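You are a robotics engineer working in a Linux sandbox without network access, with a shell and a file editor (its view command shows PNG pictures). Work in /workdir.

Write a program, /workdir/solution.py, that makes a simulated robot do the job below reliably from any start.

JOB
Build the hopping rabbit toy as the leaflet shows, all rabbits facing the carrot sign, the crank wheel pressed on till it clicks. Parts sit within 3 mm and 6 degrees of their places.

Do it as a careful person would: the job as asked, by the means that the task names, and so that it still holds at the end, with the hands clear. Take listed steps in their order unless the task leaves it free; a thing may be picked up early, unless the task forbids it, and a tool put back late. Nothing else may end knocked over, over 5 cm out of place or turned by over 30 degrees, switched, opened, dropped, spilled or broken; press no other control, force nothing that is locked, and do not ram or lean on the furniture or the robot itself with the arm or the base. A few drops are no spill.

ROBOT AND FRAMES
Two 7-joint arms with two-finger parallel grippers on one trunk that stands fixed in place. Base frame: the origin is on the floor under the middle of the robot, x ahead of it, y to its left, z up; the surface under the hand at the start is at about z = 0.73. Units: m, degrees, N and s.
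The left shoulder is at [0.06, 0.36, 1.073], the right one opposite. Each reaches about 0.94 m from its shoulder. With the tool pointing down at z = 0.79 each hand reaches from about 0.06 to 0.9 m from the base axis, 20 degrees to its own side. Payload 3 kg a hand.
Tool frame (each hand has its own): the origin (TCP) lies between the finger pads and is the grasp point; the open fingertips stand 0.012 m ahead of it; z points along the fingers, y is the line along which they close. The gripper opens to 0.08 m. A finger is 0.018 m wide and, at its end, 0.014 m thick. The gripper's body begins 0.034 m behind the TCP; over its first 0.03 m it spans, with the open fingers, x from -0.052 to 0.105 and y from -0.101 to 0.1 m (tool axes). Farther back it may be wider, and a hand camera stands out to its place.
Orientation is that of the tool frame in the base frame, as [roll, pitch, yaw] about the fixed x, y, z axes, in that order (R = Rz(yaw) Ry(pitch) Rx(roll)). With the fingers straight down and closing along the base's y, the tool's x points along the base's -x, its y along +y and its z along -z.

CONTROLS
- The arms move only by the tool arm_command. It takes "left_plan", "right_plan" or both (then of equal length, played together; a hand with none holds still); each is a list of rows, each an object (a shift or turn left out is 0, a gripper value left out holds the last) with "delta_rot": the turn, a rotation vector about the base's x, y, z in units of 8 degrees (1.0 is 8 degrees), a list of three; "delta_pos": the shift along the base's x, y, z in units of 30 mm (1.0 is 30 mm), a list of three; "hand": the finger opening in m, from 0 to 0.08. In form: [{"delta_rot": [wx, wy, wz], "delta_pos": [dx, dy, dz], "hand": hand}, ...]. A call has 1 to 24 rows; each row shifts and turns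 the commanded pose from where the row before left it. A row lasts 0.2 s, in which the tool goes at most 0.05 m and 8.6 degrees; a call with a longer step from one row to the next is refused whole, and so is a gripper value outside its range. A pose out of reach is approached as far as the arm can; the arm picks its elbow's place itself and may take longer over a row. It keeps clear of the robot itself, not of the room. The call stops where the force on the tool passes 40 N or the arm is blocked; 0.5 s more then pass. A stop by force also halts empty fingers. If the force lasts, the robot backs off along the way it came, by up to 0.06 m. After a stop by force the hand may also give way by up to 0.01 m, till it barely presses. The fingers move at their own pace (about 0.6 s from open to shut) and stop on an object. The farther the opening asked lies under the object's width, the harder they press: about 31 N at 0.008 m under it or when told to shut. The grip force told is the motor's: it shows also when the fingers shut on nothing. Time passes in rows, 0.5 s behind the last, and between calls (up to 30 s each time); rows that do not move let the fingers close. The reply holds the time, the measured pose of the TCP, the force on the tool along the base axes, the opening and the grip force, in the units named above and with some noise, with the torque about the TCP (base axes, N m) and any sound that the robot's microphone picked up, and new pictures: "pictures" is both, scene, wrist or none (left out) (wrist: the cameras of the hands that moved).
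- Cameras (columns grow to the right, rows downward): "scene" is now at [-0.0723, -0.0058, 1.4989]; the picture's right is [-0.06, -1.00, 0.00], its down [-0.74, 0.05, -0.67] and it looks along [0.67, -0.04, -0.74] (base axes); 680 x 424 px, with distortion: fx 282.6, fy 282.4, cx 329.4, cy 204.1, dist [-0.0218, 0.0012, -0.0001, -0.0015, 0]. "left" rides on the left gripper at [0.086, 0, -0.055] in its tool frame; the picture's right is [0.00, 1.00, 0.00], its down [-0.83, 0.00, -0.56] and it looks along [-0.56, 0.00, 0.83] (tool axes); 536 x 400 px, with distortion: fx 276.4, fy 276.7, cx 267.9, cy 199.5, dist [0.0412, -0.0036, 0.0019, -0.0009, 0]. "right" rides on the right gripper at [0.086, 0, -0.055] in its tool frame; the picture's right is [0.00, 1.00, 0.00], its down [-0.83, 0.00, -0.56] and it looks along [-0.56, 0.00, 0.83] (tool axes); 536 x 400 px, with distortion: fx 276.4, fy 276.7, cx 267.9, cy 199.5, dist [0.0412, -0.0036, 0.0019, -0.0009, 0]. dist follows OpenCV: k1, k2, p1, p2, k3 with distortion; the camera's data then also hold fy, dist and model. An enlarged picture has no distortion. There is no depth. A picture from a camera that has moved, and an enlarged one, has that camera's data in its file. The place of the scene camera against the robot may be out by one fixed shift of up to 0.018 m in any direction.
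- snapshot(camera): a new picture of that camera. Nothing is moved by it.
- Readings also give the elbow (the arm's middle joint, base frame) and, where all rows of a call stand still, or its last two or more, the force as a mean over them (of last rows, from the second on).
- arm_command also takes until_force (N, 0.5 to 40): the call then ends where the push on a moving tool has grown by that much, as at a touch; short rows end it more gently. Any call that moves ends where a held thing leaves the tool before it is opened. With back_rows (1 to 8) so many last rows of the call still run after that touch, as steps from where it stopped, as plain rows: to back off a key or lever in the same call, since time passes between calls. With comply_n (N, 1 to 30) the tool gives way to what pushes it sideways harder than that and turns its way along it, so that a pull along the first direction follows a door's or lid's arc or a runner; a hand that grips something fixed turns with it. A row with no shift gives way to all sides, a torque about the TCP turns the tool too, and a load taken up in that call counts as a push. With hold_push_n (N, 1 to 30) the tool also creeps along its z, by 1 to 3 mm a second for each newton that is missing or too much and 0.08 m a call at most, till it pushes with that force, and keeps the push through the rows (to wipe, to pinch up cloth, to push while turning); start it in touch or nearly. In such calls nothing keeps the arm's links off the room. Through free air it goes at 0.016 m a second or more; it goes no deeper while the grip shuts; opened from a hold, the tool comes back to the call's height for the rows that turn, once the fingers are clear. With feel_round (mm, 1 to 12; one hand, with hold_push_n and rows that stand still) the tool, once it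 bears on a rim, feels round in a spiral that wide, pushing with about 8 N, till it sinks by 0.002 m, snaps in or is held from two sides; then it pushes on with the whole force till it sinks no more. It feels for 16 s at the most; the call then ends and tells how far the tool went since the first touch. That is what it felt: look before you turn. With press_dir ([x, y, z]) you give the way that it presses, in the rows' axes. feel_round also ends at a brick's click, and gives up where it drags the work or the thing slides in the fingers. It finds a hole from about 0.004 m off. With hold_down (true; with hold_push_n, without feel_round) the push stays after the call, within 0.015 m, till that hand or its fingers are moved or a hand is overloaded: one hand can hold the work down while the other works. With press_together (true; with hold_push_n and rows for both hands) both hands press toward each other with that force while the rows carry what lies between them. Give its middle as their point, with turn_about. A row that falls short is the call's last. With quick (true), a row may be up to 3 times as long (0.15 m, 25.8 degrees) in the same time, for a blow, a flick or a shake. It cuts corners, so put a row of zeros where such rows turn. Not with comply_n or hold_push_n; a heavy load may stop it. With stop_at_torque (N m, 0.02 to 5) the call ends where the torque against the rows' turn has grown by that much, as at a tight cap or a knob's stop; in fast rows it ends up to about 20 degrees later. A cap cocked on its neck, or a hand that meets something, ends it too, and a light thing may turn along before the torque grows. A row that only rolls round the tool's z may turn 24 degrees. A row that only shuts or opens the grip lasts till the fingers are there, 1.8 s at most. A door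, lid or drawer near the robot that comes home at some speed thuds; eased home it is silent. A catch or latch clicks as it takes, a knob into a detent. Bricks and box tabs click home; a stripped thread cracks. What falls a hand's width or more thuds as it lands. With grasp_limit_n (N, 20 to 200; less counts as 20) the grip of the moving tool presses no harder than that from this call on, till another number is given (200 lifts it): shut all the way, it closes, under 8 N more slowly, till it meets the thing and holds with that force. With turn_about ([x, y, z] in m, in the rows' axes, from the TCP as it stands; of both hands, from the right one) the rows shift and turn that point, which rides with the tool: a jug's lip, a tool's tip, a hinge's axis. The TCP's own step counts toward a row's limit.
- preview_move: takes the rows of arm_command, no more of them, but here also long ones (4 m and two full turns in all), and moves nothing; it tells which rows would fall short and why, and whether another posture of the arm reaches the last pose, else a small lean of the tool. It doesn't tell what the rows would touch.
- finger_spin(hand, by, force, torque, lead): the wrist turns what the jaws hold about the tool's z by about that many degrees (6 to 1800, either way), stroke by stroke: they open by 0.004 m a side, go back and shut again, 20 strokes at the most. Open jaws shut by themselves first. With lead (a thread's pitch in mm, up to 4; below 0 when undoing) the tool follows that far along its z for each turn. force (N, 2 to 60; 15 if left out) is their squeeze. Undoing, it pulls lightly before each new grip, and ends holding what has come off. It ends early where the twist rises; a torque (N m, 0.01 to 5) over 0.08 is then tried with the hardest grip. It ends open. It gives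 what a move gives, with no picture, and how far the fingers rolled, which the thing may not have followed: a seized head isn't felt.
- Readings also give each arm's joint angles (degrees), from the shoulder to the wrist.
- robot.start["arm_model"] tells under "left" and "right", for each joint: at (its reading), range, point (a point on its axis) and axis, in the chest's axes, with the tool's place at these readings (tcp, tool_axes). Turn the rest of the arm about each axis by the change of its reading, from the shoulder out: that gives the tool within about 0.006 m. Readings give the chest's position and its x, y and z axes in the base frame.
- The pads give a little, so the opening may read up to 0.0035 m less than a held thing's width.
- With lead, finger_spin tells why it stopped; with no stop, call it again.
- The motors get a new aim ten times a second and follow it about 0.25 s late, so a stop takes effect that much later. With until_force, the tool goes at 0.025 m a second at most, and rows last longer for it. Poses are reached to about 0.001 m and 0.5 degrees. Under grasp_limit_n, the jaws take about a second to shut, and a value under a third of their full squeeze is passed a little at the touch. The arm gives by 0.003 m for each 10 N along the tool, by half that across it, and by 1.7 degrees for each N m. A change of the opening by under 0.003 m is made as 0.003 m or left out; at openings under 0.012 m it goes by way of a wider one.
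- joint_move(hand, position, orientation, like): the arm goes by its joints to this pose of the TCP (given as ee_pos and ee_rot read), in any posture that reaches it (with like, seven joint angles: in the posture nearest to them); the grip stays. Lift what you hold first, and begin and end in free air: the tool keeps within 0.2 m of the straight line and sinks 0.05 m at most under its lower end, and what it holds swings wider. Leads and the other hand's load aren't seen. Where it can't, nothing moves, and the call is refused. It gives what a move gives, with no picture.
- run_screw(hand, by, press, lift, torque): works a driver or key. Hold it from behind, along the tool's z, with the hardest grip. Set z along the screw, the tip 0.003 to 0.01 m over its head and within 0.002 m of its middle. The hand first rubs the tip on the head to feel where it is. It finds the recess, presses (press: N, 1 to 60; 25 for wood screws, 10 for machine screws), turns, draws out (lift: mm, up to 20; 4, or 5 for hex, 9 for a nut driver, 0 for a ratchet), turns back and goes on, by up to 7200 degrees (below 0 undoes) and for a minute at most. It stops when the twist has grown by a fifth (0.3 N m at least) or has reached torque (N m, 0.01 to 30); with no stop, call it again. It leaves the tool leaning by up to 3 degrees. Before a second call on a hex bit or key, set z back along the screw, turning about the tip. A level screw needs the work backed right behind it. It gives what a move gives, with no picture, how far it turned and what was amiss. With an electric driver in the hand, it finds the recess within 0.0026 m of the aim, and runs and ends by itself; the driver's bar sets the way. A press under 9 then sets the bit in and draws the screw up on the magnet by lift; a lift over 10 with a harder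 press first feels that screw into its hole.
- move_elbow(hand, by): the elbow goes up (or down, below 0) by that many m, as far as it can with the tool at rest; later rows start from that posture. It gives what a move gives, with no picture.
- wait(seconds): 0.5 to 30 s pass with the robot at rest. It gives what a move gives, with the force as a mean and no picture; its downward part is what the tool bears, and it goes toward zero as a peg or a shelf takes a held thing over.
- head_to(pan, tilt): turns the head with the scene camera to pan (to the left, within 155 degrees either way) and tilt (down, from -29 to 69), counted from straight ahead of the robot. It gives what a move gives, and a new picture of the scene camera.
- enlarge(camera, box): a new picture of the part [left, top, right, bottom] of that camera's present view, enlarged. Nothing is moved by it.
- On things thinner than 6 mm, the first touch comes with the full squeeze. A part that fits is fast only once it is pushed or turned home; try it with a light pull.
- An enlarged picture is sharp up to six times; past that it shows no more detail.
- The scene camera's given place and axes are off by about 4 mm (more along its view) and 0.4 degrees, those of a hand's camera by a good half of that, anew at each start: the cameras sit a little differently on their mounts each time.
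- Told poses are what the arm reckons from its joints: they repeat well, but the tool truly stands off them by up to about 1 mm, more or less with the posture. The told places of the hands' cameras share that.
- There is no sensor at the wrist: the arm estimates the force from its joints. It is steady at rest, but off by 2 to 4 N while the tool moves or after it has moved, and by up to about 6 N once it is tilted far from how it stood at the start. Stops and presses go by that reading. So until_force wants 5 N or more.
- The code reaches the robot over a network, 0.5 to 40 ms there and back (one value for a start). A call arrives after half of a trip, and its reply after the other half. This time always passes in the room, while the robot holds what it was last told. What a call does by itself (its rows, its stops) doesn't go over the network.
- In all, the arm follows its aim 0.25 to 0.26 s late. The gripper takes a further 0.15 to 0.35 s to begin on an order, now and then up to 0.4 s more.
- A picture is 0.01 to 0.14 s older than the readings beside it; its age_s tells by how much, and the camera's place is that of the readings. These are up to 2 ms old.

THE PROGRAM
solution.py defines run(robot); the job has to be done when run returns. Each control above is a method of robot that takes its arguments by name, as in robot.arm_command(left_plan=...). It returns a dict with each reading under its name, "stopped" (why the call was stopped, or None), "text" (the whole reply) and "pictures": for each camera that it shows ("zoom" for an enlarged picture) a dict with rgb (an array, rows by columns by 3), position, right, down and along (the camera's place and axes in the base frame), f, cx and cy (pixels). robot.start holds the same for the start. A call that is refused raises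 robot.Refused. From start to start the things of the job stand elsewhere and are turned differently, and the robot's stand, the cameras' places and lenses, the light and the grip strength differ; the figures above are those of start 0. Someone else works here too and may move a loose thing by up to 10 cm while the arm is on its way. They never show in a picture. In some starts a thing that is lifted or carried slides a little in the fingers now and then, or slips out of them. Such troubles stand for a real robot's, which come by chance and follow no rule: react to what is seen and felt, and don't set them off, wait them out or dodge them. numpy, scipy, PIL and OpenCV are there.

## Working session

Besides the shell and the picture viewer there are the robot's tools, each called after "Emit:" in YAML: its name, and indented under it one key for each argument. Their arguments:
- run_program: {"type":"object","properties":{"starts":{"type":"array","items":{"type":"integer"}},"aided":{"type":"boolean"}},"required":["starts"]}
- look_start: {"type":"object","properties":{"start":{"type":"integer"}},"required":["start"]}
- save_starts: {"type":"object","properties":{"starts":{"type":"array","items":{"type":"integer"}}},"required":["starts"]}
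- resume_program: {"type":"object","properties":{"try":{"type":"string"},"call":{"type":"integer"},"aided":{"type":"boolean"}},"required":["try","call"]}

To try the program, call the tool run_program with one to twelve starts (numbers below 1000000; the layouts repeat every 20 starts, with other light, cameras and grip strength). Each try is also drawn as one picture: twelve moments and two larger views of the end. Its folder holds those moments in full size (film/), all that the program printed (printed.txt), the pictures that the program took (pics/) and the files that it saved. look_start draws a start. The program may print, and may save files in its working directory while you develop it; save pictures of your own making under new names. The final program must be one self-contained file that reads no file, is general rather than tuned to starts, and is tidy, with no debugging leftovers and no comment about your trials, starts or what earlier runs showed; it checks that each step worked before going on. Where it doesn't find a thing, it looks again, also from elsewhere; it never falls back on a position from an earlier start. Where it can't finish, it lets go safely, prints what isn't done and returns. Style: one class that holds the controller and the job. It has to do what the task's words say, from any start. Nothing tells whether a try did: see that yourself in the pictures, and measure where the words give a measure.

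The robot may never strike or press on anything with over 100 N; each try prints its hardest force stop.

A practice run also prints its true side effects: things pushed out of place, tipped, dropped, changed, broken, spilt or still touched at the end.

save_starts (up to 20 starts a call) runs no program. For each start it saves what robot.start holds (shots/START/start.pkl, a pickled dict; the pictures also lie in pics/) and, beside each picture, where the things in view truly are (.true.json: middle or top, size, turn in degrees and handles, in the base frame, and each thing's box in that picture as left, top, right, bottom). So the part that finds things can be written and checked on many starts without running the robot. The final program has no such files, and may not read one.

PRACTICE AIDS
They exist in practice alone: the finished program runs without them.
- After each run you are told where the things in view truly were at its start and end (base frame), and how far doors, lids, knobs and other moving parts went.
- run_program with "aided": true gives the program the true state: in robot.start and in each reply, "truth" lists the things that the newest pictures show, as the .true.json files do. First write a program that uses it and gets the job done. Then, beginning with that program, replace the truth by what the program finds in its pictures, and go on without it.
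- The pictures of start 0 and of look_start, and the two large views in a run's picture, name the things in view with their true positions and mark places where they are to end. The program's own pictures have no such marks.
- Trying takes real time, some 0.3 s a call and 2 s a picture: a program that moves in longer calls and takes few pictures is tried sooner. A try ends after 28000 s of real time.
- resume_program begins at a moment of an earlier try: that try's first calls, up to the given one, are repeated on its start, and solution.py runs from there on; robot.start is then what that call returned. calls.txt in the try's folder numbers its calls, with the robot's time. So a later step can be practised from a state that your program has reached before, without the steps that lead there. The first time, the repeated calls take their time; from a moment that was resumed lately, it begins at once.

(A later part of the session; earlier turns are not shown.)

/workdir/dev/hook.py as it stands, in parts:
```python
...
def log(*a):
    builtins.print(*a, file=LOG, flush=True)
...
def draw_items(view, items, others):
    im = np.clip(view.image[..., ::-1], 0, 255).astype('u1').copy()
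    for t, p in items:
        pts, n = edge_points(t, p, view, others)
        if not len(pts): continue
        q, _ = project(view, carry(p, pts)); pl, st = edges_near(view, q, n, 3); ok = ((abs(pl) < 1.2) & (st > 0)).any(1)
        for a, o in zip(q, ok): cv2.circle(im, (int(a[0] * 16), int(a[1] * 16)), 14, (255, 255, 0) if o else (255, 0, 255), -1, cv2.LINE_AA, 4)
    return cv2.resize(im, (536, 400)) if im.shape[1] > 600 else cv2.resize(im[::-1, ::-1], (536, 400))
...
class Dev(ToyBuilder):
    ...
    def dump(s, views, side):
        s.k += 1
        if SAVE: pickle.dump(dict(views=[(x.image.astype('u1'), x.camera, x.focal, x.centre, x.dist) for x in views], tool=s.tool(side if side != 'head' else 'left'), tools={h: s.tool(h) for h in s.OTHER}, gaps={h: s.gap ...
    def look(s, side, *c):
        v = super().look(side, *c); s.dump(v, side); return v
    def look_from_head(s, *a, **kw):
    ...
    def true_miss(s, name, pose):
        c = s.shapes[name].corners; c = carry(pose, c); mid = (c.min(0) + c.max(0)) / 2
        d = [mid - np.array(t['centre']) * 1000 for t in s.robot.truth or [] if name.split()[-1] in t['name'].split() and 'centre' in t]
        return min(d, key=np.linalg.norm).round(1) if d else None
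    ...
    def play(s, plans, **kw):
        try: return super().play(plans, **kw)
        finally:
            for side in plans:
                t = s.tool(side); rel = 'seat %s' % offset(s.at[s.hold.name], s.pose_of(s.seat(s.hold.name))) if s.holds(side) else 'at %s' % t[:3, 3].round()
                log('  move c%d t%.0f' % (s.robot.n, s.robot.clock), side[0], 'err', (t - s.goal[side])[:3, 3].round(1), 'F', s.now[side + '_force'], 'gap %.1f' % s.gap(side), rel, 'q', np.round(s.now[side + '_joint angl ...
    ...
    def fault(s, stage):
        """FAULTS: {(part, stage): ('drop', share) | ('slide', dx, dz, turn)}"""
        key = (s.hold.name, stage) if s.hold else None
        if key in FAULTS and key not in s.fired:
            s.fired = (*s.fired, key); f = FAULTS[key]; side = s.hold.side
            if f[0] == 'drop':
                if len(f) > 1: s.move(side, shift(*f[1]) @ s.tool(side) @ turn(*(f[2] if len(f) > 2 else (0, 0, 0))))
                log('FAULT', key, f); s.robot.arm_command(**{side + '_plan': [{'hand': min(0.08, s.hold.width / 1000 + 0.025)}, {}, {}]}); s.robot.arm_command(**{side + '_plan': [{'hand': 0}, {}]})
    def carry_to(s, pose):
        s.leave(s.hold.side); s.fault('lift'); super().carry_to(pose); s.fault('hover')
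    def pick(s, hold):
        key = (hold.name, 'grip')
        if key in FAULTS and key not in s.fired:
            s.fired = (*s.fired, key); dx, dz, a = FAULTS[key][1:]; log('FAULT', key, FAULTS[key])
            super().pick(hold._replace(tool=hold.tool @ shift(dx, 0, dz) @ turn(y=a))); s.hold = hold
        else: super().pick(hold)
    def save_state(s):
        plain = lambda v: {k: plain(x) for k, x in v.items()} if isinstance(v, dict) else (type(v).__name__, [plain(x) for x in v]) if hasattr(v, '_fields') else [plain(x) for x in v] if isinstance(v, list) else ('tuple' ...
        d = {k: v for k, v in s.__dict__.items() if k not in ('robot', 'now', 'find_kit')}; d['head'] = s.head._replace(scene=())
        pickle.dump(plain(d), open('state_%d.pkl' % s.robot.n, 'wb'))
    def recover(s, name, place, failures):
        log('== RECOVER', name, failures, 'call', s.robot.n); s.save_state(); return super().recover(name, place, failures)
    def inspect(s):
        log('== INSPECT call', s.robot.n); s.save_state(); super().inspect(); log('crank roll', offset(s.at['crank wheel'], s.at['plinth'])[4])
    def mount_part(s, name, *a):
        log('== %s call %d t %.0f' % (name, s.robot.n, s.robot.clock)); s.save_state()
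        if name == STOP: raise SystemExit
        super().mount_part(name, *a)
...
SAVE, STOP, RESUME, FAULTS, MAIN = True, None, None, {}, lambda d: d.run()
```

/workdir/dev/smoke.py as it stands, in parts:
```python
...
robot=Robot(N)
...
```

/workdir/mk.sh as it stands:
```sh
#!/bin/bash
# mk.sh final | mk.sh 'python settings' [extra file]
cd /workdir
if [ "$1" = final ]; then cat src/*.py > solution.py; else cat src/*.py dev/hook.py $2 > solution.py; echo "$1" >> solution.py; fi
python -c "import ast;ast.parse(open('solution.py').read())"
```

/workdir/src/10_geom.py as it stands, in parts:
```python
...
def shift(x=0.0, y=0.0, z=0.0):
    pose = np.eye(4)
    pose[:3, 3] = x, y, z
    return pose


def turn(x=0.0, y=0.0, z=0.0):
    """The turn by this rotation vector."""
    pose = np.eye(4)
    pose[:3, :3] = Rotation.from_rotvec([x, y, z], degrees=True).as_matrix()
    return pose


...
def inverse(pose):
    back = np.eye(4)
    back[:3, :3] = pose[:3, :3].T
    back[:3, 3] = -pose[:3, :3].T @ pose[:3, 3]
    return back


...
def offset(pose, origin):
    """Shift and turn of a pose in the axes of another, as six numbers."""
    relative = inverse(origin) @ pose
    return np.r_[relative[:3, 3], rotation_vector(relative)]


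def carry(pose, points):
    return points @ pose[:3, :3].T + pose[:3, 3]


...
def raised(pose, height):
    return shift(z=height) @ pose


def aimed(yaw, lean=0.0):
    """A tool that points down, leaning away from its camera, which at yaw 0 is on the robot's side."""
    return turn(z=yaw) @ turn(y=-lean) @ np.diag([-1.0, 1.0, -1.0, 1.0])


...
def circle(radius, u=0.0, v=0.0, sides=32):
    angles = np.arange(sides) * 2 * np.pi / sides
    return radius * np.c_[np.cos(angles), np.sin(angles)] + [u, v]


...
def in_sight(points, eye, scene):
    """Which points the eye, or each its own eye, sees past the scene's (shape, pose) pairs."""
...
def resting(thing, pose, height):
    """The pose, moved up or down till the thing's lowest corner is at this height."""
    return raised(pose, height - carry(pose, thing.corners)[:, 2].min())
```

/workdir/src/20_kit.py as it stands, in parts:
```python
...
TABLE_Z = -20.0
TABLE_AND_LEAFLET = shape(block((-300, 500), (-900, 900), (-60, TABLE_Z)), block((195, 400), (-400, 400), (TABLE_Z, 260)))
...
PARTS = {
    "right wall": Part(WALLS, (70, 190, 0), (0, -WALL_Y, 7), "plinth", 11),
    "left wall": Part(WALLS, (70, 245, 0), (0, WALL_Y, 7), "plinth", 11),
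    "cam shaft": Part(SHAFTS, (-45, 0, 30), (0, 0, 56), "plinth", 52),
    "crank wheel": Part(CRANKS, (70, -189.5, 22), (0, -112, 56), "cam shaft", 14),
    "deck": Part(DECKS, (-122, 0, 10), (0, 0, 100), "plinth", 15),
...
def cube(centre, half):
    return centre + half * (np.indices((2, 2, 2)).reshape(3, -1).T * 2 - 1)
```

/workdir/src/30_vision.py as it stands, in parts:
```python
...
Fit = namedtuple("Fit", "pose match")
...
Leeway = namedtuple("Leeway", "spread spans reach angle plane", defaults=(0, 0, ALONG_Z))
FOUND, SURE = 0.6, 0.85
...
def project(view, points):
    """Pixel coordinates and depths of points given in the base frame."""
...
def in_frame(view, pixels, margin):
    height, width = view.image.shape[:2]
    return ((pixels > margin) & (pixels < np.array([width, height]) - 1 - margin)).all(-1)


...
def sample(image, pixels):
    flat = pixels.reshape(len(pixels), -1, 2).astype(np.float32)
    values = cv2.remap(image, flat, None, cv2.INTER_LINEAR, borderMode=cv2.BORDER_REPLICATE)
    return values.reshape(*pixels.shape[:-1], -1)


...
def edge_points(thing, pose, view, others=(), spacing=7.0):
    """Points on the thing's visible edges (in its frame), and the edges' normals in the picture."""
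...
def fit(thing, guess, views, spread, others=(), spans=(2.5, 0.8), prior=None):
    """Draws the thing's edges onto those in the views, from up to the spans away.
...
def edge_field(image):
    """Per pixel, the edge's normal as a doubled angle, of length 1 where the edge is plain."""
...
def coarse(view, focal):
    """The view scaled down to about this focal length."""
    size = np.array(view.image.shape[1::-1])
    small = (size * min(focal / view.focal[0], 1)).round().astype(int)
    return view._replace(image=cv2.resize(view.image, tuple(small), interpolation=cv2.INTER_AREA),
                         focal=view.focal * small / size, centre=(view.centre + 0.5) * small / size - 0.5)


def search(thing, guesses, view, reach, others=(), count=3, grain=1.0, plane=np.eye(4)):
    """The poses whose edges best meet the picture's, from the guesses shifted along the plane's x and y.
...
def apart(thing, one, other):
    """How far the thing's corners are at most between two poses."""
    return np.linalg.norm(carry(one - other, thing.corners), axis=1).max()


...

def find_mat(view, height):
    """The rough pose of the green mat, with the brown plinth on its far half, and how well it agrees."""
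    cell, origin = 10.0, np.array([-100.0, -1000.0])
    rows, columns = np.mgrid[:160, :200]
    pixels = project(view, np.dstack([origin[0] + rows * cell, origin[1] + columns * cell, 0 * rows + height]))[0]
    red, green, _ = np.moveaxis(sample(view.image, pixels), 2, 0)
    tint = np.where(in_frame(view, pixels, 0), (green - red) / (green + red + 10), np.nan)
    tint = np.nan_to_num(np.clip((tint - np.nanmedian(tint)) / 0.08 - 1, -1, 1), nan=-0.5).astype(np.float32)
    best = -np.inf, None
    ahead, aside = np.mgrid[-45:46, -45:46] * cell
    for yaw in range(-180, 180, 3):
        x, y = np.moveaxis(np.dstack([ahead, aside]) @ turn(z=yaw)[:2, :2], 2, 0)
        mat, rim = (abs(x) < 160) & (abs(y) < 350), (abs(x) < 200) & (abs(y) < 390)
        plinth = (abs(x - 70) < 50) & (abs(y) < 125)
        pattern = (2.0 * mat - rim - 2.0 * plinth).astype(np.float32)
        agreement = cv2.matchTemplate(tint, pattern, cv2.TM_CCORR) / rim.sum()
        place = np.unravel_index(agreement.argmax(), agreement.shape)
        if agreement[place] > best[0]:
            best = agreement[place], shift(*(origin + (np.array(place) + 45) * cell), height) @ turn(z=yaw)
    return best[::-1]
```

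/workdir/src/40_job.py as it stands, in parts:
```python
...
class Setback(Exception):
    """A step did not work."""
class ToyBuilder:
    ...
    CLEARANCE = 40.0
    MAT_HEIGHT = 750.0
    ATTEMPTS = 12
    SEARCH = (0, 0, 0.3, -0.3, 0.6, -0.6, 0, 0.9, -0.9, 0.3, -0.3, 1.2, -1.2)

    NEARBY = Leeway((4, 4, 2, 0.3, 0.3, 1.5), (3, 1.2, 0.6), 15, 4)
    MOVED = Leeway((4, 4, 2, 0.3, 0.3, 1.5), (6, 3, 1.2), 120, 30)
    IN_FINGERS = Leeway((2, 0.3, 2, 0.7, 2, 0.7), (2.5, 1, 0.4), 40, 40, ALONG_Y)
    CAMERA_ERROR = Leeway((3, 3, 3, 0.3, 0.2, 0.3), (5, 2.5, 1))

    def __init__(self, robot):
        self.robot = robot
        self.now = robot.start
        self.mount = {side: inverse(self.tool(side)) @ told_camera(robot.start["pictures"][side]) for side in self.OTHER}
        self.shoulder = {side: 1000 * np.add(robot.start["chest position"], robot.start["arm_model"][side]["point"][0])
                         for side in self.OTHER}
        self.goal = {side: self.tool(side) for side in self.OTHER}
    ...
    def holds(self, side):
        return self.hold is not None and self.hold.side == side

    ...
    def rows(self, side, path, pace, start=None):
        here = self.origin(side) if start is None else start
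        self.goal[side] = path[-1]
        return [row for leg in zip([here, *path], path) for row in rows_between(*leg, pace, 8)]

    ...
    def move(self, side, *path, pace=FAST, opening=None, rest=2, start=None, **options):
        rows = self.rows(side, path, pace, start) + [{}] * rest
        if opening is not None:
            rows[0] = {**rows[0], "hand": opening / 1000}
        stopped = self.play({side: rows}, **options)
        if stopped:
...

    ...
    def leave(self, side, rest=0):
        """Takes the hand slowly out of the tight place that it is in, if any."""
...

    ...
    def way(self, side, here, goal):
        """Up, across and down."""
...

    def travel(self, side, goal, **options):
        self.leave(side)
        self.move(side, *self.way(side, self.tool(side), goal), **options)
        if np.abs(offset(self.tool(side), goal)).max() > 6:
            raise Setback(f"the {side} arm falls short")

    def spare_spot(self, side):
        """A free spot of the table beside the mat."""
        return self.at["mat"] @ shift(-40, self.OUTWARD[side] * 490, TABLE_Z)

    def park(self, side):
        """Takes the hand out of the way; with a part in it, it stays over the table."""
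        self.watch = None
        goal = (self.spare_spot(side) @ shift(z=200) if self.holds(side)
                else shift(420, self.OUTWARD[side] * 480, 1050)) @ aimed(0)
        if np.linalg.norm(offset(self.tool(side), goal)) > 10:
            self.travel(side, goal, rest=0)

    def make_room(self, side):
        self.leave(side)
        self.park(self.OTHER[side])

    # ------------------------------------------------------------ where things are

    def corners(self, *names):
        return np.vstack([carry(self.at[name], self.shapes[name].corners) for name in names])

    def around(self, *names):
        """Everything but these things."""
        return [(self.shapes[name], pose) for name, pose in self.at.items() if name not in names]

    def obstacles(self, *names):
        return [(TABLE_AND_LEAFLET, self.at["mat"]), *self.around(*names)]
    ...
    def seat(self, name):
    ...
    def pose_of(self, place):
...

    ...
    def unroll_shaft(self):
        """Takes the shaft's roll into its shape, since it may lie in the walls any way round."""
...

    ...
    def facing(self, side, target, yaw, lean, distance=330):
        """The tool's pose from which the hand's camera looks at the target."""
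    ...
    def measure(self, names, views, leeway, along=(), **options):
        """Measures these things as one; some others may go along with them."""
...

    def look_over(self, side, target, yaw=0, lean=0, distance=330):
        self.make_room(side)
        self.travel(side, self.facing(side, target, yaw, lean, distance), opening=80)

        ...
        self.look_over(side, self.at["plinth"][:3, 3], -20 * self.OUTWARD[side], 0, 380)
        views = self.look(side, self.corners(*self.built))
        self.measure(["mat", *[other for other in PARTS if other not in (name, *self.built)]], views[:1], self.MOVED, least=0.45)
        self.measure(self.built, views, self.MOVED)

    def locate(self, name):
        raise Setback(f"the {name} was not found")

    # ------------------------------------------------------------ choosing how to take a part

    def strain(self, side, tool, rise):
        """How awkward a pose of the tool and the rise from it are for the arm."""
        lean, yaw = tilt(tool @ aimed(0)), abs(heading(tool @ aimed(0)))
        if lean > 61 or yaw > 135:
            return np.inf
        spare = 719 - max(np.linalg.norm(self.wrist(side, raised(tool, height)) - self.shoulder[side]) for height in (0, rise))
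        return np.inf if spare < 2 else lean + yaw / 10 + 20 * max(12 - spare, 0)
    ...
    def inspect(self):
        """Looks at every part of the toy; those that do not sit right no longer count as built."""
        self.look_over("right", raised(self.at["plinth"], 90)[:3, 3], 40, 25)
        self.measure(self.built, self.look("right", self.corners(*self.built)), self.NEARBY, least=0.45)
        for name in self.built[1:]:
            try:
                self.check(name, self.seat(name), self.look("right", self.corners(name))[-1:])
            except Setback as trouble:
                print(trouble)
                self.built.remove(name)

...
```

View /workdir/pics/t.png

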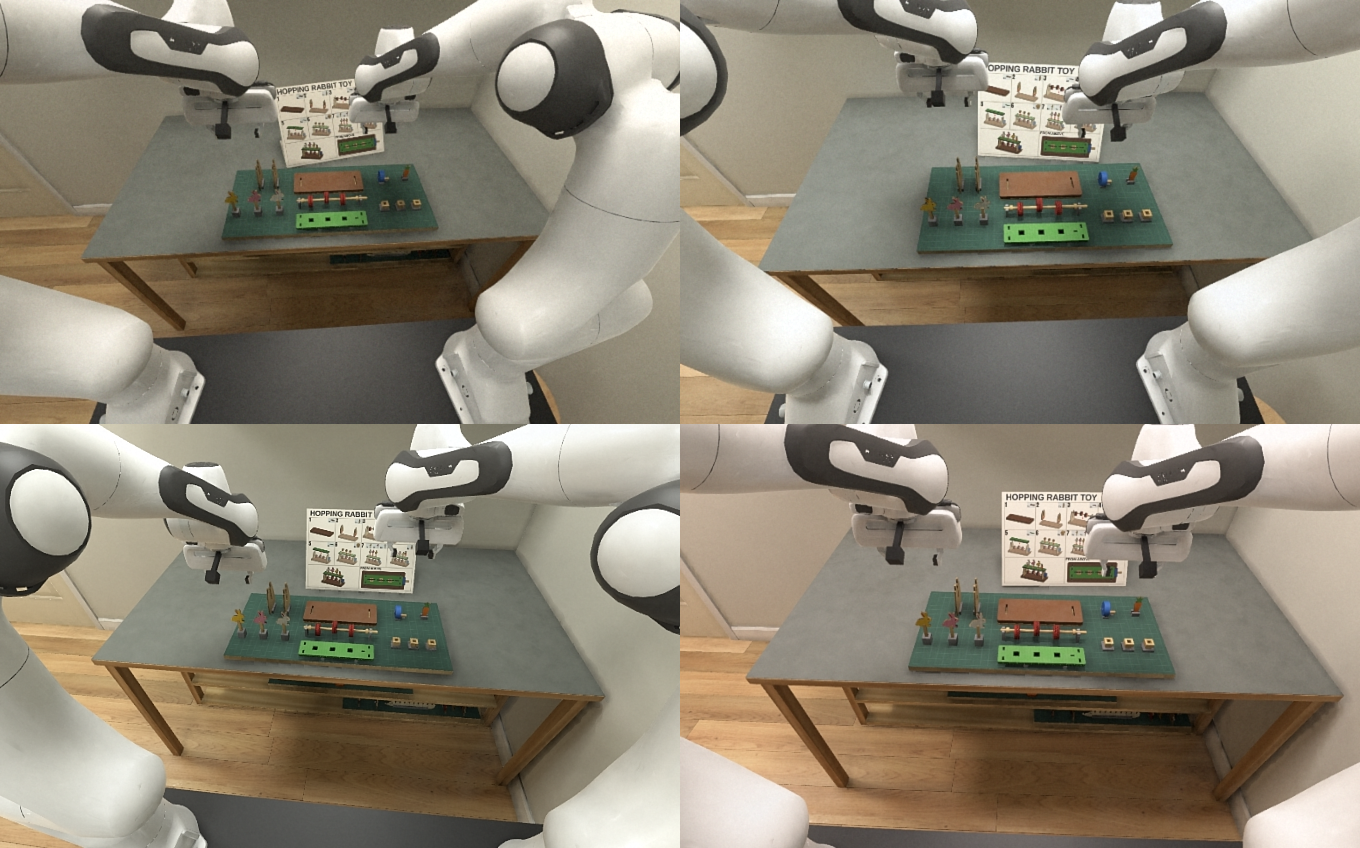

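```bash
cd /workdir
python - <<'E'
import re
p='src/40_job.py'; s=open(p).read()
old=s[s.index('    def travel(self, side, goal, **options):'):s.index('    def make_room(self, side):')]
new='''    def travel(self, side, goal, **options):
        self.leave(side)
        self.unwind(side)
        self.move(side, *self.way(side, self.tool(side), goal), **options)
        if np.abs(offset(self.tool(side), goal)).max() > 6:
            raise Setback(f"the {side} arm falls short")

    def unwind(self, side):
        """Takes an arm whose shoulder has wound round back to the posture that it began in."""
        angles = side + "_joint angles"
        if abs(self.now[angles][0]) > 100:
            self.move(side, *self.way(side, self.tool(side), self.parking(side)))
            self.now = self.robot.joint_move(hand=side, position=self.now[side + "_ee_pos"],
                                             orientation=self.now[side + "_ee_rot"], like=self.robot.start[angles])
            self.goal[side] = self.tool(side)

    def spare_spot(self, side):
        """A free spot of the table beside the mat."""
        return self.at["mat"] @ shift(-40, self.OUTWARD[side] * 490, TABLE_Z)

    def parking(self, side):
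        """A pose high beside the mat, and so far ahead that the upper arm leans forward."""
        return shift(640, self.OUTWARD[side] * 490 + (self.at["mat"][1, 3] if self.at else 0), 1100) @ aimed(0)

    def park(self, side):
        """Takes the hand out of the way; with a part in it, it stays low over the table."""
        self.watch = None
        goal = self.spare_spot(side) @ shift(z=200) @ aimed(0) if self.holds(side) else self.parking(side)
        if np.linalg.norm(offset(self.tool(side), goal)) > 10:
            self.travel(side, goal, rest=0)

'''
s=s.replace(old,new)
old=s[s.index('    def look_over(self, side, target'):s.index('    # ------------------------------------------------------------ choosing how')]
new='''    # ------------------------------------------------------------ finding things again

    def look_over(self, side, tool):
        self.make_room(side)
        self.travel(side, tool, opening=80)

    def nearer_hand(self, point):
        return "left" if carry(inverse(self.at["mat"]), point)[1] > 0 else "right"

    def resurvey(self, name):
        """Measures the mat and the toy anew with a free hand, since both lie loose."""
        side = self.OTHER[self.hold.side] if self.hold else self.nearer_hand(self.at[name][:3, 3])
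        self.look_over(side, self.facing(side, self.at["plinth"][:3, 3], -20 * self.OUTWARD[side], 0, 380))
        views = self.look(side, self.corners(*self.built))
        self.measure(["mat", *[other for other in PARTS if other not in (name, *self.built)]], views[:1], self.MOVED, least=0.45)
        self.measure(self.built, views, self.MOVED, least=0.45)

    def lookouts(self, *targets):
        """Hands and their poses for looking at the targets, first from the front, then from the side."""
        for yaw, target in product((-25, 35, -85), targets):
            side = self.nearer_hand(target)
            tool = self.facing(side, target, yaw * self.OUTWARD[side], 0, 350)
            if self.strain(side, tool, 0) < np.inf:
                yield side, tool

    def is_free(self, name, pose):
        """Whether no other thing is known to be where the part would be at this pose."""
        thing, kind = self.shapes[name], PARTS[name].kind
        return all(apart(thing, pose @ turn(z=twin), place) > 12
                   for other, place in self.around(name) if other is thing for twin in kind.twins)

    def sightings(self, name, side, likely):
        """Where the hand's camera may be seeing the part, the best first: near the likely poses, or lying anywhere."""
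        thing, others, view = self.shapes[name], self.around(name), self.look(side)[0]
        middle, radius = bounding_ball(thing)
        spots = odd_spots(view, self.at["mat"], others, radius)
        found = []
        for guesses in [tipped(thing, pose) for pose in likely] + [lying(thing, PARTS[name].kind.rests, spot) for spot in spots]:
            centre = carry(guesses[0], middle)
            if in_frame(view, project(view, centre)[0], 0):
                close_up = self.look(side, cube(centre, 0.8 * radius + 15))[-1]
                guesses = search(thing, guesses, close_up, radius / 2 + 15, count=5, grain=np.clip(radius / 35, 0.8, 3))
                fits = [fit(thing, guess, [close_up], self.ANYHOW.spread, others, self.ANYHOW.spans) for guess in guesses]
                found += [(each, close_up) for each in fits if each.match > 0.45 and self.is_free(name, each.pose)]
        return sorted(found, key=lambda entry: -entry[0].match)

    def confirm(self, name, pose, first):
        """Fits the part to a first view and one from elsewhere."""
        thing, others = self.shapes[name], self.around(name)
        corners = carry(pose, thing.corners)

        def worth(lookout):
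            eye = (lookout[1] @ self.mount[lookout[0]])[:3, 3]
            return in_sight(corners, eye, others).mean() * min(np.linalg.norm(eye - first.camera[:3, 3]), 200)

        side, tool = max(self.lookouts(corners.mean(0)), key=worth, default=(None, None))
        if side is None:
            return Fit(pose, 0.0)
        self.look_over(side, tool)
        views = [coarse(view, 600) for view in (first, self.look(side, corners + 10, corners - 10)[-1])]
        return fit(thing, pose, views, self.ANYHOW.spread, others, self.ANYHOW.spans)

    def locate(self, name):
        """Seeks a part that may have fallen or been moved."""
        likely = [self.at[name], self.pose_of(self.seat(name)), self.at["mat"] @ shift(*self.homes[name])]
        targets = [(likely[0] + likely[2])[:3, 3] / 2, *[self.spare_spot(side)[:3, 3] for side in self.OTHER]]
        for side, tool in self.lookouts(*[np.r_[target[:2], self.MAT_HEIGHT] for target in targets]):
            self.look_over(side, tool)
            for seen, view in self.sightings(name, side, likely)[:2]:
                found = self.confirm(name, seen.pose, view)
                if found.match > FOUND:
                    self.at[name] = found.pose
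                    if name == "cam shaft":
                        self.unroll_shaft()
                    return
        raise Setback(f"the {name} was not found")

'''
s=s.replace(old,new)
s=s.replace('''    CAMERA_ERROR = Leeway''','''    ANYHOW = Leeway((8, 8, 8, 12, 12, 12), (6, 3, 1.5, 0.8))
    CAMERA_ERROR = Leeway''')
s=s.replace('''self.look_over("right", raised(self.at["plinth"], 90)[:3, 3], 40, 25)''','''self.look_over("right", self.facing("right", raised(self.at["plinth"], 90)[:3, 3], 40, 25))''')
open(p,'w').write(s)
p='src/10_geom.py'; s=open(p).read()
s=s.rstrip('\n')+'''


def bounding_ball(thing):
    middle = (thing.corners.min(0) + thing.corners.max(0)) / 2
    return middle, np.linalg.norm(thing.corners - middle, axis=1).max()


def tipped(thing, pose):
    """The pose, and the same turned somewhat about the thing's middle."""
    middle, _ = bounding_ball(thing)
    return [pose @ shift(*middle) @ turn(*angle * axis) @ shift(*-middle)
            for axis in np.eye(3) for angle in (0, 7, -7, 14, -14, 21, -21, 30, -30)]


def lying(thing, rests, spot):
    """The poses in which the thing may lie on this spot."""
    middle, radius = bounding_ball(thing)
    return [resting(thing, shift(*spot) @ turn(z=yaw) @ turn(*rest) @ shift(*-middle), spot[2])
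            for rest in rests for yaw in range(0, 360, 10 if radius < 40 else 5)]

'''
open(p,'w').write(s)
p='src/30_vision.py'; s=open(p).read()
s=s.replace('''def find_mat(view, height):''','''def odd_spots(view, mat, scene, size, count=4):
    """Points of the scene, on or beside the mat, around which the picture has edges that the scene does not account for."""
    odd = np.linalg.norm(edge_field(cv2.medianBlur(view.image, 5)), axis=2)
    for thing, pose in scene:
        for pixel in project(view, carry(pose, edge_points(thing, pose, view, scene, 2.0)[0]))[0]:
            cv2.circle(odd, pixel.round().astype(int), 3, 0, -1)
    cell, eye = 2.0, view.camera[:3, 3]
    x, y = np.mgrid[-190:190:cell, -600:600:cell]
    ground = carry(mat, np.dstack([x, y, 0 * x]))
    pixels = project(view, ground)[0]
    clear = in_frame(view, pixels, 4) & in_sight(ground.reshape(-1, 3), eye, view.scene).reshape(x.shape)
    heat = sample(odd, pixels)[..., 0] * cv2.erode(clear.astype(np.uint8), np.ones((11, 11)))
    heat = cv2.GaussianBlur(heat, (0, 0), size / cell / 2.5)
    peaks = (heat == cv2.dilate(heat, np.ones((15, 15)))) & (heat > 0.01)
    spots = []
    for point in ground[peaks][np.argsort(-heat[peaks])[:count]]:
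        ray = eye + (point - eye) * np.linspace(0.3, 1.2, 300)[:, None]
        spots.append(ray[in_sight(ray, eye, [*scene, (TABLE_AND_LEAFLET, mat)]).argmin()])
    return spots


def find_mat(view, height):''')
open(p,'w').write(s)
p='dev/hook.py'; s=open(p).read()
s=s.replace('''    def carry_to(s, pose):
        s.leave(s.hold.side); s.fault('lift'); super().carry_to(pose); s.fault('hover')''','''    def carry_to(s, pose):
        s.leave(s.hold.side); s.fault('lift'); key = (s.hold.name, 'way'); side = s.hold.side
        if key in FAULTS and key not in s.fired:
            s.make_room(side); rows = s.rows(side, s.way(side, s.tool(side), pose @ s.hold.tool), s.FAST); k = max(1, int(len(rows) * FAULTS[key][1]))
            s.fired = (*s.fired, key); log('FAULT', key, FAULTS[key], k, len(rows))
            rows[k - 1] = {**rows[k - 1], 'hand': min(0.08, s.hold.width / 1000 + 0.02)}; s.play({side: rows + [{}] * 3 + [{'hand': 0}] + [{}] * 4})
        super().carry_to(pose); s.fault('hover')
    def sightings(s, name, side, likely):
        t = time.time(); k = s.k + 1; r = super().sightings(name, side, likely)
        log('  SIGHT v%03d' % k, name, side, '%.1fs' % (time.time() - t), [(round(f.match, 2), s.true_miss(name, f.pose)) for f, v in r[:4]])
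        if SAVE: pickle.dump(dict(name=name, likely=likely, shape=name == 'cam shaft' and tuple(s.shapes[name].corners)), open('v%03d_sight.pkl' % k, 'wb'))
        return r
    def confirm(s, name, pose, first):
        F = super().confirm(name, pose, first); log('  CONFIRM v%03d' % s.k, name, 'match %.2f' % F.match, offset(F.pose, s.at['mat']), 'true', s.true_miss(name, F.pose))
        if SAVE: cv2.imwrite('m%03d_confi_%s.jpg' % (s.k, name.replace(' ', '_')), np.hstack([draw_items(v, [(s.shapes[name], F.pose)], s.around(name)) for v in (first, s.last[-1])]))
        return F
    def unwind(s, side):
        if abs(s.now[side + '_joint angles'][0]) > 100: log('UNWIND', side, s.now[side + '_joint angles'])
        super().unwind(side)''')
s=s.replace("v = super().look(side, *c); s.dump(v, side); return v","s.last = v = super().look(side, *c); s.dump(v, side); return v")
s=s.replace("('robot', 'now', 'find_kit')","('robot', 'now', 'find_kit', 'last')")
open(p,'w').write(s)
E
cat > dev/x60.py <<'E'
def FAULTS(rng):
    names=list(PARTS); pick=[names[i] for i in rng.choice([0,1,2,3,4,5,6,7],2,replace=False)]+[names[rng.integers(8,12)]]
    return {(n,'way'):('drop',float(rng.uniform(0.05,0.95))) for n in pick}
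E
./mk.sh "" && python dev/smoke.py 12 q | tail -3
```

```text
The toy is built.
built 13 calls 427 clock 396.3000000000002
```

Emit:
run_program:
  starts: [12,22,3,11]
  aided: true

```text
start 12: the program ran to its end; ended at 861 s after 768 calls; force stops 0; side effects: none; picture: runs/036_start12/film.png
truly, at the start (base frame, m): end wall middle [0.785, 0.14, 0.804], turned -90.0 degrees; end wall middle [0.785, 0.195, 0.804], turned -90.0 degrees; cam shaft middle [0.67, -0.057, 0.779], turned -146.0 degrees; grass deck middle [0.593, -0.05, 0.765], turned -90.0 degrees; guide block middle [0.645, -0.235, 0.763], turned -90.0 degrees; white hopping rabbit middle [0.645, 0.121, 0.807], turned -90.0 degrees; guide block middle [0.645, -0.29, 0.763], turned -90.0 degrees; pink hopping rabbit middle [0.645, 0.193, 0.807], turned -90.0 degrees; guide block middle [0.645, -0.345, 0.763], turned -90.0 degrees; yellow hopping rabbit middle [0.645, 0.265, 0.807], turned -90.0 degrees; carrot sign middle [0.785, -0.34, 0.787], turned -90.0 degrees; crank wheel middle [0.785, -0.259, 0.772], turned 163.0 degrees; cam toy board middle [0.715, -0.05, 0.757], turned -90.0 degrees; toy plinth middle [0.775, -0.05, 0.759], turned -90.0 degrees
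truly, at the end (base frame, m): end wall middle [0.776, -0.15, 0.811], turned -90.0 degrees; end wall middle [0.775, 0.05, 0.811], turned -90.0 degrees; cam shaft middle [0.775, -0.056, 0.804], turned 177.0 degrees; grass deck middle [0.776, -0.049, 0.855], turned -90.0 degrees; guide block middle [0.775, 0.017, 0.859], turned -90.0 degrees; white hopping rabbit middle [0.776, 0.017, 0.875], turned -90.0 degrees; guide block middle [0.775, -0.037, 0.859], turned -90.0 degrees; pink hopping rabbit middle [0.775, -0.037, 0.886], turned -90.0 degrees; guide block middle [0.776, -0.091, 0.859], turned -90.0 degrees; yellow hopping rabbit middle [0.776, -0.092, 0.885], turned -90.0 degrees; carrot sign middle [0.786, -0.299, 0.76], turned -91.0 degrees; crank wheel middle [0.775, -0.18, 0.806], turned 0.0 degrees
the right arm was stopped: stopped in row 3 (right hand): the force on
the carrot sign is not where it should be; trying again
no hand can take the carrot sign from where it is; trying again
no hand can take the carrot sign from where it is; trying again
no hand can take the carrot sign from where it is; trying again
no hand can take the carrot sign from where it is; trying again
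no hand can take the carrot sign from where it is; trying again
the plinth is not where it should be; trying again
no hand can take the carrot sign from where it is; trying again
the plinth is not where it should be; trying again
the plinth is not where it should be; trying again
the plinth is not where it should be; trying again
the plinth is not where it should be; trying again
the carrot sign could not be put in its place
Not done: carrot sign
built 12 calls 768 clock 860.7

start 22: the program ran to its end; ended at 858 s after 675 calls; force stops 0; side effects: none; picture: runs/036_start22/film.png
truly, at the start (base frame, m): end wall middle [0.635, 0.24, 0.804], turned -90.0 degrees; end wall middle [0.635, 0.295, 0.804], turned -90.0 degrees; cam shaft middle [0.52, 0.043, 0.779], turned -146.0 degrees; grass deck middle [0.443, 0.05, 0.765], turned -90.0 degrees; guide block middle [0.495, -0.135, 0.763], turned -90.0 degrees; white hopping rabbit middle [0.495, 0.22, 0.807], turned -90.0 degrees; guide block middle [0.495, -0.19, 0.763], turned -90.0 degrees; pink hopping rabbit middle [0.495, 0.292, 0.807], turned -90.0 degrees; guide block middle [0.495, -0.245, 0.763], turned -90.0 degrees; yellow hopping rabbit middle [0.495, 0.364, 0.807], turned -90.0 degrees; carrot sign middle [0.635, -0.24, 0.787], turned -90.0 degrees; crank wheel middle [0.635, -0.16, 0.772], turned 163.0 degrees; toy plinth middle [0.625, 0.05, 0.759], turned -90.0 degrees; cam toy board middle [0.565, 0.05, 0.757], turned -90.0 degrees; cam toy leaflet middle [0.898, 0.011, 0.863], turned -91.0 degrees
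truly, at the end (base frame, m): end wall middle [0.625, -0.05, 0.811], turned -90.0 degrees; end wall middle [0.626, 0.15, 0.811], turned -90.0 degrees; cam shaft middle [0.625, 0.043, 0.804], turned 180.0 degrees; grass deck middle [0.626, 0.05, 0.855], turned -90.0 degrees; guide block middle [0.626, 0.116, 0.859], turned -90.0 degrees; white hopping rabbit middle [0.625, 0.117, 0.875], turned -90.0 degrees; guide block middle [0.625, 0.062, 0.859], turned -90.0 degrees; pink hopping rabbit middle [0.625, 0.062, 0.885], turned -90.0 degrees; guide block middle [0.626, 0.008, 0.859], turned -90.0 degrees; yellow hopping rabbit middle [0.625, 0.008, 0.886], turned -90.0 degrees; carrot sign middle [0.626, -0.032, 0.884], turned -90.0 degrees; crank wheel middle [0.625, -0.081, 0.806], turned 0.0 degrees
the right wall has slid in the fingers; trying again
the right arm was stopped: stopped in row 2 (right hand): the force on
the right wall is not where it should be
the crank wheel does not sit right
the deck does not sit right
the left guide is not where it should be
the middle guide is not where it should be
the right guide is not where it should be
the carrot sign does not sit right
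no hand can take the right wall from where it is; trying again
the plinth is not where it should be; trying again
no hand can take the right wall from where it is; trying again
the plinth is not where it should be; trying again
the plinth is not where it should be; trying again
the plinth is not where it should be; trying again
the plinth is not where it should be; trying again
the plinth is not where it should be; trying again
the plinth is not where it should be; trying again
the plinth is not where it should be; trying again
the plinth is not where it should be; trying again
the plinth is not where it should be; trying again
the right wall could not be put in its place
Not done: right wall, crank wheel, deck, left guide, middle guide, rig
built 6 calls 675 clock 857.5

start 3: the program ran to its end; ended at 254 s after 203 calls; force stops 0; side effects: hop crank is still touched; picture: runs/036_start3/film.png
truly, at the start (base frame, m): end wall middle [0.585, 0.09, 0.804], turned -90.0 degrees; end wall middle [0.585, 0.145, 0.804], turned -90.0 degrees; cam shaft middle [0.47, -0.107, 0.779], turned -146.0 degrees; grass deck middle [0.393, -0.1, 0.765], turned -90.0 degrees; guide block middle [0.445, -0.285, 0.763], turned -90.0 degrees; white hopping rabbit middle [0.445, 0.07, 0.807], turned -90.0 degrees; guide block middle [0.445, -0.34, 0.763], turned -90.0 degrees; pink hopping rabbit middle [0.445, 0.142, 0.807], turned -90.0 degrees; guide block middle [0.445, -0.395, 0.763], turned -90.0 degrees; yellow hopping rabbit middle [0.445, 0.214, 0.807], turned -90.0 degrees; carrot sign middle [0.585, -0.39, 0.787], turned -90.0 degrees; crank wheel middle [0.585, -0.309, 0.772], turned 163.0 degrees; toy plinth middle [0.575, -0.1, 0.759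], turned -90.0 degrees; cam toy board middle [0.515, -0.1, 0.757], turned -90.0 degrees; cam toy leaflet middle [0.817, -0.119, 0.863], turned -96.0 degrees
truly, at the end (base frame, m): end wall middle [0.575, -0.2, 0.811], turned -90.0 degrees; end wall middle [0.575, 0.0, 0.811], turned -90.0 degrees; cam shaft middle [0.528, -0.589, 1.069], turned -1.0 degrees; grass deck middle [0.393, -0.1, 0.765], turned -90.0 degrees; guide block middle [0.445, -0.285, 0.763], turned -90.0 degrees; white hopping rabbit middle [0.445, 0.07, 0.807], turned -90.0 degrees; guide block middle [0.445, -0.34, 0.763], turned -90.0 degrees; pink hopping rabbit middle [0.445, 0.142, 0.807], turned -90.0 degrees; guide block middle [0.445, -0.395, 0.763], turned -90.0 degrees; yellow hopping rabbit middle [0.445, 0.214, 0.807], turned -90.0 degrees; carrot sign middle [0.585, -0.39, 0.787], turned -90.0 degrees; crank wheel middle [0.647, -0.589, 1.103], turned -5.0 degrees
the right arm was stopped: stopped in row 2 (right hand): the force on
it found no way there; nothing moved; trying again
it found no way there; nothing moved; trying again
it found no way there; nothing moved; trying again
it found no way there; nothing moved; trying again
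it found no way there; nothing moved; trying again
it found no way there; nothing moved; trying again
it found no way there; nothing moved; trying again
it found no way there; nothing moved; trying again
it found no way there; nothing moved; trying again
it found no way there; nothing moved; trying again
it found no way there; nothing moved; trying again
the crank wheel could not be put in its place
it found no way there; nothing moved
Not done: crank wheel, deck, left guide, middle guide, right guide, ye
built 4 calls 203 clock 254.1

start 11: the program ran to its end; ended at 556 s after 496 calls; force stops 0; side effects: none; picture: runs/036_start11/film.png
truly, at the start (base frame, m): end wall middle [0.785, 0.24, 0.804], turned -90.0 degrees; end wall middle [0.785, 0.295, 0.804], turned -90.0 degrees; cam shaft middle [0.67, 0.043, 0.779], turned -146.0 degrees; grass deck middle [0.593, 0.05, 0.765], turned -90.0 degrees; guide block middle [0.645, -0.135, 0.763], turned -90.0 degrees; white hopping rabbit middle [0.645, 0.22, 0.807], turned -90.0 degrees; guide block middle [0.645, -0.19, 0.763], turned -90.0 degrees; pink hopping rabbit middle [0.645, 0.292, 0.807], turned -90.0 degrees; guide block middle [0.645, -0.245, 0.763], turned -90.0 degrees; yellow hopping rabbit middle [0.645, 0.364, 0.807], turned -90.0 degrees; carrot sign middle [0.785, -0.24, 0.787], turned -90.0 degrees; crank wheel middle [0.785, -0.16, 0.772], turned 163.0 degrees; toy plinth middle [0.775, 0.05, 0.759], turned -90.0 degrees; cam toy board middle [0.715, 0.05, 0.757], turned -90.0 degrees
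truly, at the end (base frame, m): end wall middle [0.775, -0.05, 0.811], turned -90.0 degrees; end wall middle [0.775, 0.15, 0.811], turned -90.0 degrees; cam shaft middle [0.775, 0.044, 0.804], turned 178.0 degrees; grass deck middle [0.776, 0.05, 0.855], turned -90.0 degrees; guide block middle [0.775, 0.116, 0.859], turned -90.0 degrees; white hopping rabbit middle [0.776, 0.115, 0.875], turned -90.0 degrees; guide block middle [0.776, 0.062, 0.859], turned -90.0 degrees; pink hopping rabbit middle [0.775, 0.062, 0.886], turned -90.0 degrees; guide block middle [0.776, 0.007, 0.859], turned -90.0 degrees; yellow hopping rabbit middle [0.776, 0.008, 0.885], turned -90.0 degrees; carrot sign middle [0.776, -0.032, 0.884], turned -90.0 degrees; crank wheel middle [0.775, -0.081, 0.806], turned 179.0 degrees
the right arm was stopped: stopped in row 3 (right hand): the force on
the right arm falls short; trying again
the right arm falls short; trying again
the right arm falls short; trying again
the right arm falls short; trying again
the right arm falls short; trying again
The toy is built.
built 13 calls 496 clock 555.9
```

```bash
cd /workdir && for n in 3 11; do echo "--- $n"; dev/lg 036_start$n 190 | grep -B7 -A8 -m1 'PRINT the right arm was'; done; dev/lg 036_start3 200 | grep -A3 -m1 UNWIND
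```

```text
--- 3
 move c138 t171 r err [0. 0.3 -0.8] F [-0.2, -0.6, -0.7] gap 0.0 at [575. -268. 843.] q [11 19 -2 132 32 31 71]
 move c139 t172 r err [0.1 0.4 -1.] F [-0.2, -0.5, -0.7] gap 60.3 at [575. -268. 843.] q [11 19 -2 132 32 31 71]
 v038 c141 press_crank right wall +0 moved [0.14 0.31 0.08 -0.01 -0.04 -0.03] match 0.88 true [0.2 0.8 -0.2]
 v038 c141 check crank wheel +0 moved [0.08 1.57 0.18 0.03 1.01 0.08] match 0.90 true [-0.4 0.9 -0.5]
 move c143 t180 r err [-0.7 0.3 0.9] F [1.1, -1.0, -0.8] gap 45.1 at [575. -273. 834.] q [-40 29 42 132 32 31 -120]
 !! call 144 arm_command stopped in row 2 (right hand): the force on the tool changed by as much as was asked; the commanded pose now lies on the row's line, as far along as the tool got Non
 move c145 t182 r err [0. 0. 0.] F [1.0, 1.3, 4.0] gap 45.1 at [576. -270. 831.] q [-39 29 42 132 31 30 -119]
PRINT the right arm was stopped: stopped in row 2 (right hand): the force on the tool changed by as much as was asked; the commanded pose now lies on the row's line, as far along as the tool
== RECOVER crank wheel 1 call 145
 move c146 t184 r err [-0.9 -0.3 -1.5] F [1.1, -0.2, -2.1] gap 45.1 at [575. -296. 866.] q [-44 24 44 132 33 37 -120]
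 move c147 t188 l err [-0.4 -0. 0.1] F [0.3, -0.1, 0.5] gap 14.5 at [640. 391. 1100.] q [-8 4 5 109 0 67 -3]
 move c148 t193 r err [0.8 -0.6 -0.4] F [0.1, 0.3, 0.9] gap 80.1 at [455. -142. 1007.] q [-47 -38 71 139 41 62 -22]
 v039 c150 resurvey mat +8 moved [0.43 0.93 0.17 0.24 0. 0.1] match 0.95 true None
 v039 c150 resurvey plinth +3 moved [-1.37 1.32 2.29 0.16 -0.06 0.05] match 0.91 true [-0.9 2.2 2.2]
 move c151 t196 r err [0.6 -0.3 0.6] F [0.1, -0.5, 0.2] gap 80.1 at [480. -295. 983.] q [-55 -30 64 146 34 54 -42]
 SIGHT v040 crank wheel right 38.3s [(np.float64(0.89), array([-0.9, 1.1, 0.5])), (np.float64(0.89), array([-1. , 1.1, 0.7])), (np.float64(0.88), array([-0.9, 1.1, 0.6])), (np.float64(0.86),
--- 11
 move c161 t188 r err [0.2 -0.3 0.4] F [-1.8, -0.8, -0.8] gap 0.0 at [776. -117. 844.] q [18 51 -3 76 22 51 92]
 move c162 t189 r err [0.2 -0.4 0.3] F [-1.8, -0.8, -0.7] gap 59.7 at [776. -117. 844.] q [18 51 -3 76 22 51 92]
 v042 c164 press_crank right wall +0 moved [-0.44 0.35 -0.15 -0.01 0.01 0.08] match 0.88 true [-0.1 1.4 0.5]
 v042 c164 check crank wheel +0 moved [-1.2 1.8 0.28 -0.11 0.95 0.23] match 0.92 true [-0.1 1.8 0.4]
 move c166 t197 r err [0.2 -0.4 1.4] F [-3.7, 0.2, 1.5] gap 44.8 at [776. -123. 834.] q [-18 62 42 80 -3 43 -84]
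 !! call 167 arm_command stopped in row 3 (right hand): the force on the tool changed by as much as was asked; the commanded pose now lies on the row's line, as far along as the tool got Non
 move c168 t199 r err [0. 0. 0.] F [-1.4, -1.6, -3.1] gap 44.8 at [778. -115. 829.] q [-16 62 41 79 -4 42 -82]
PRINT the right arm was stopped: stopped in row 3 (right hand): the force on the tool changed by as much as was asked; the commanded pose now lies on the row's line, as far along as the tool
== RECOVER crank wheel 1 call 168
 move c169 t201 r err [-0.3 -0.1 0.4] F [-4.1, 0.4, 0.2] gap 44.8 at [778. -141. 866.] q [-20 58 42 82 -3 45 -83]
 move c170 t206 l err [-0.5 0. -0.5] F [-1.1, 0.3, 0.4] gap 15.4 at [640. 541. 1100.] q [-16 9 -1 103 0 68 -17]
 move c171 t210 r err [0.1 -0.4 -0.2] F [-1.0, -0.1, -0.3] gap 79.7 at [660. 7. 1010.] q [14 32 22 84 -13 66 19]
 v043 c173 resurvey mat +8 moved [0.08 0.13 -0.02 0.05 -0.02 -0.05] match 0.93 true None
 v043 c173 resurvey plinth +3 moved [-0.86 -0.44 1.51 0.01 -0.08 -0.27] match 0.90 true [-0.2 0.8 1.]
 move c174 t213 r err [-0.2 -0.2 -0.1] F [-2.1, -1.2, -1.2] gap 79.7 at [684. -146. 985.] q [2 25 20 99 -10 58 0]
 SIGHT v044 crank wheel right 39.7s [(np.float64(0.94), array([-0.1, 0.8, 1.])), (np.float64(0.94), array([-0.1, 0.8, 1.])), (np.float64(0.94), array([-0.1, 0.8, 1.])), (np.float64(0.9), arr
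UNWIND right [-108.1, -39.6, 120.1, 126.8, 69.8, 51.5, 53.7]
 move c180 t233 r err [0.1 1. 0.] F [0.5, 0.1, 0.1] gap 42.9 seat [53.67 -376.36 291.28 -11.64 -11.25 89.02] q [-146 -24 116 98 22 73 -36]
PRINT it found no way there; nothing moved; trying again
== RECOVER crank wheel 1 call 181
```

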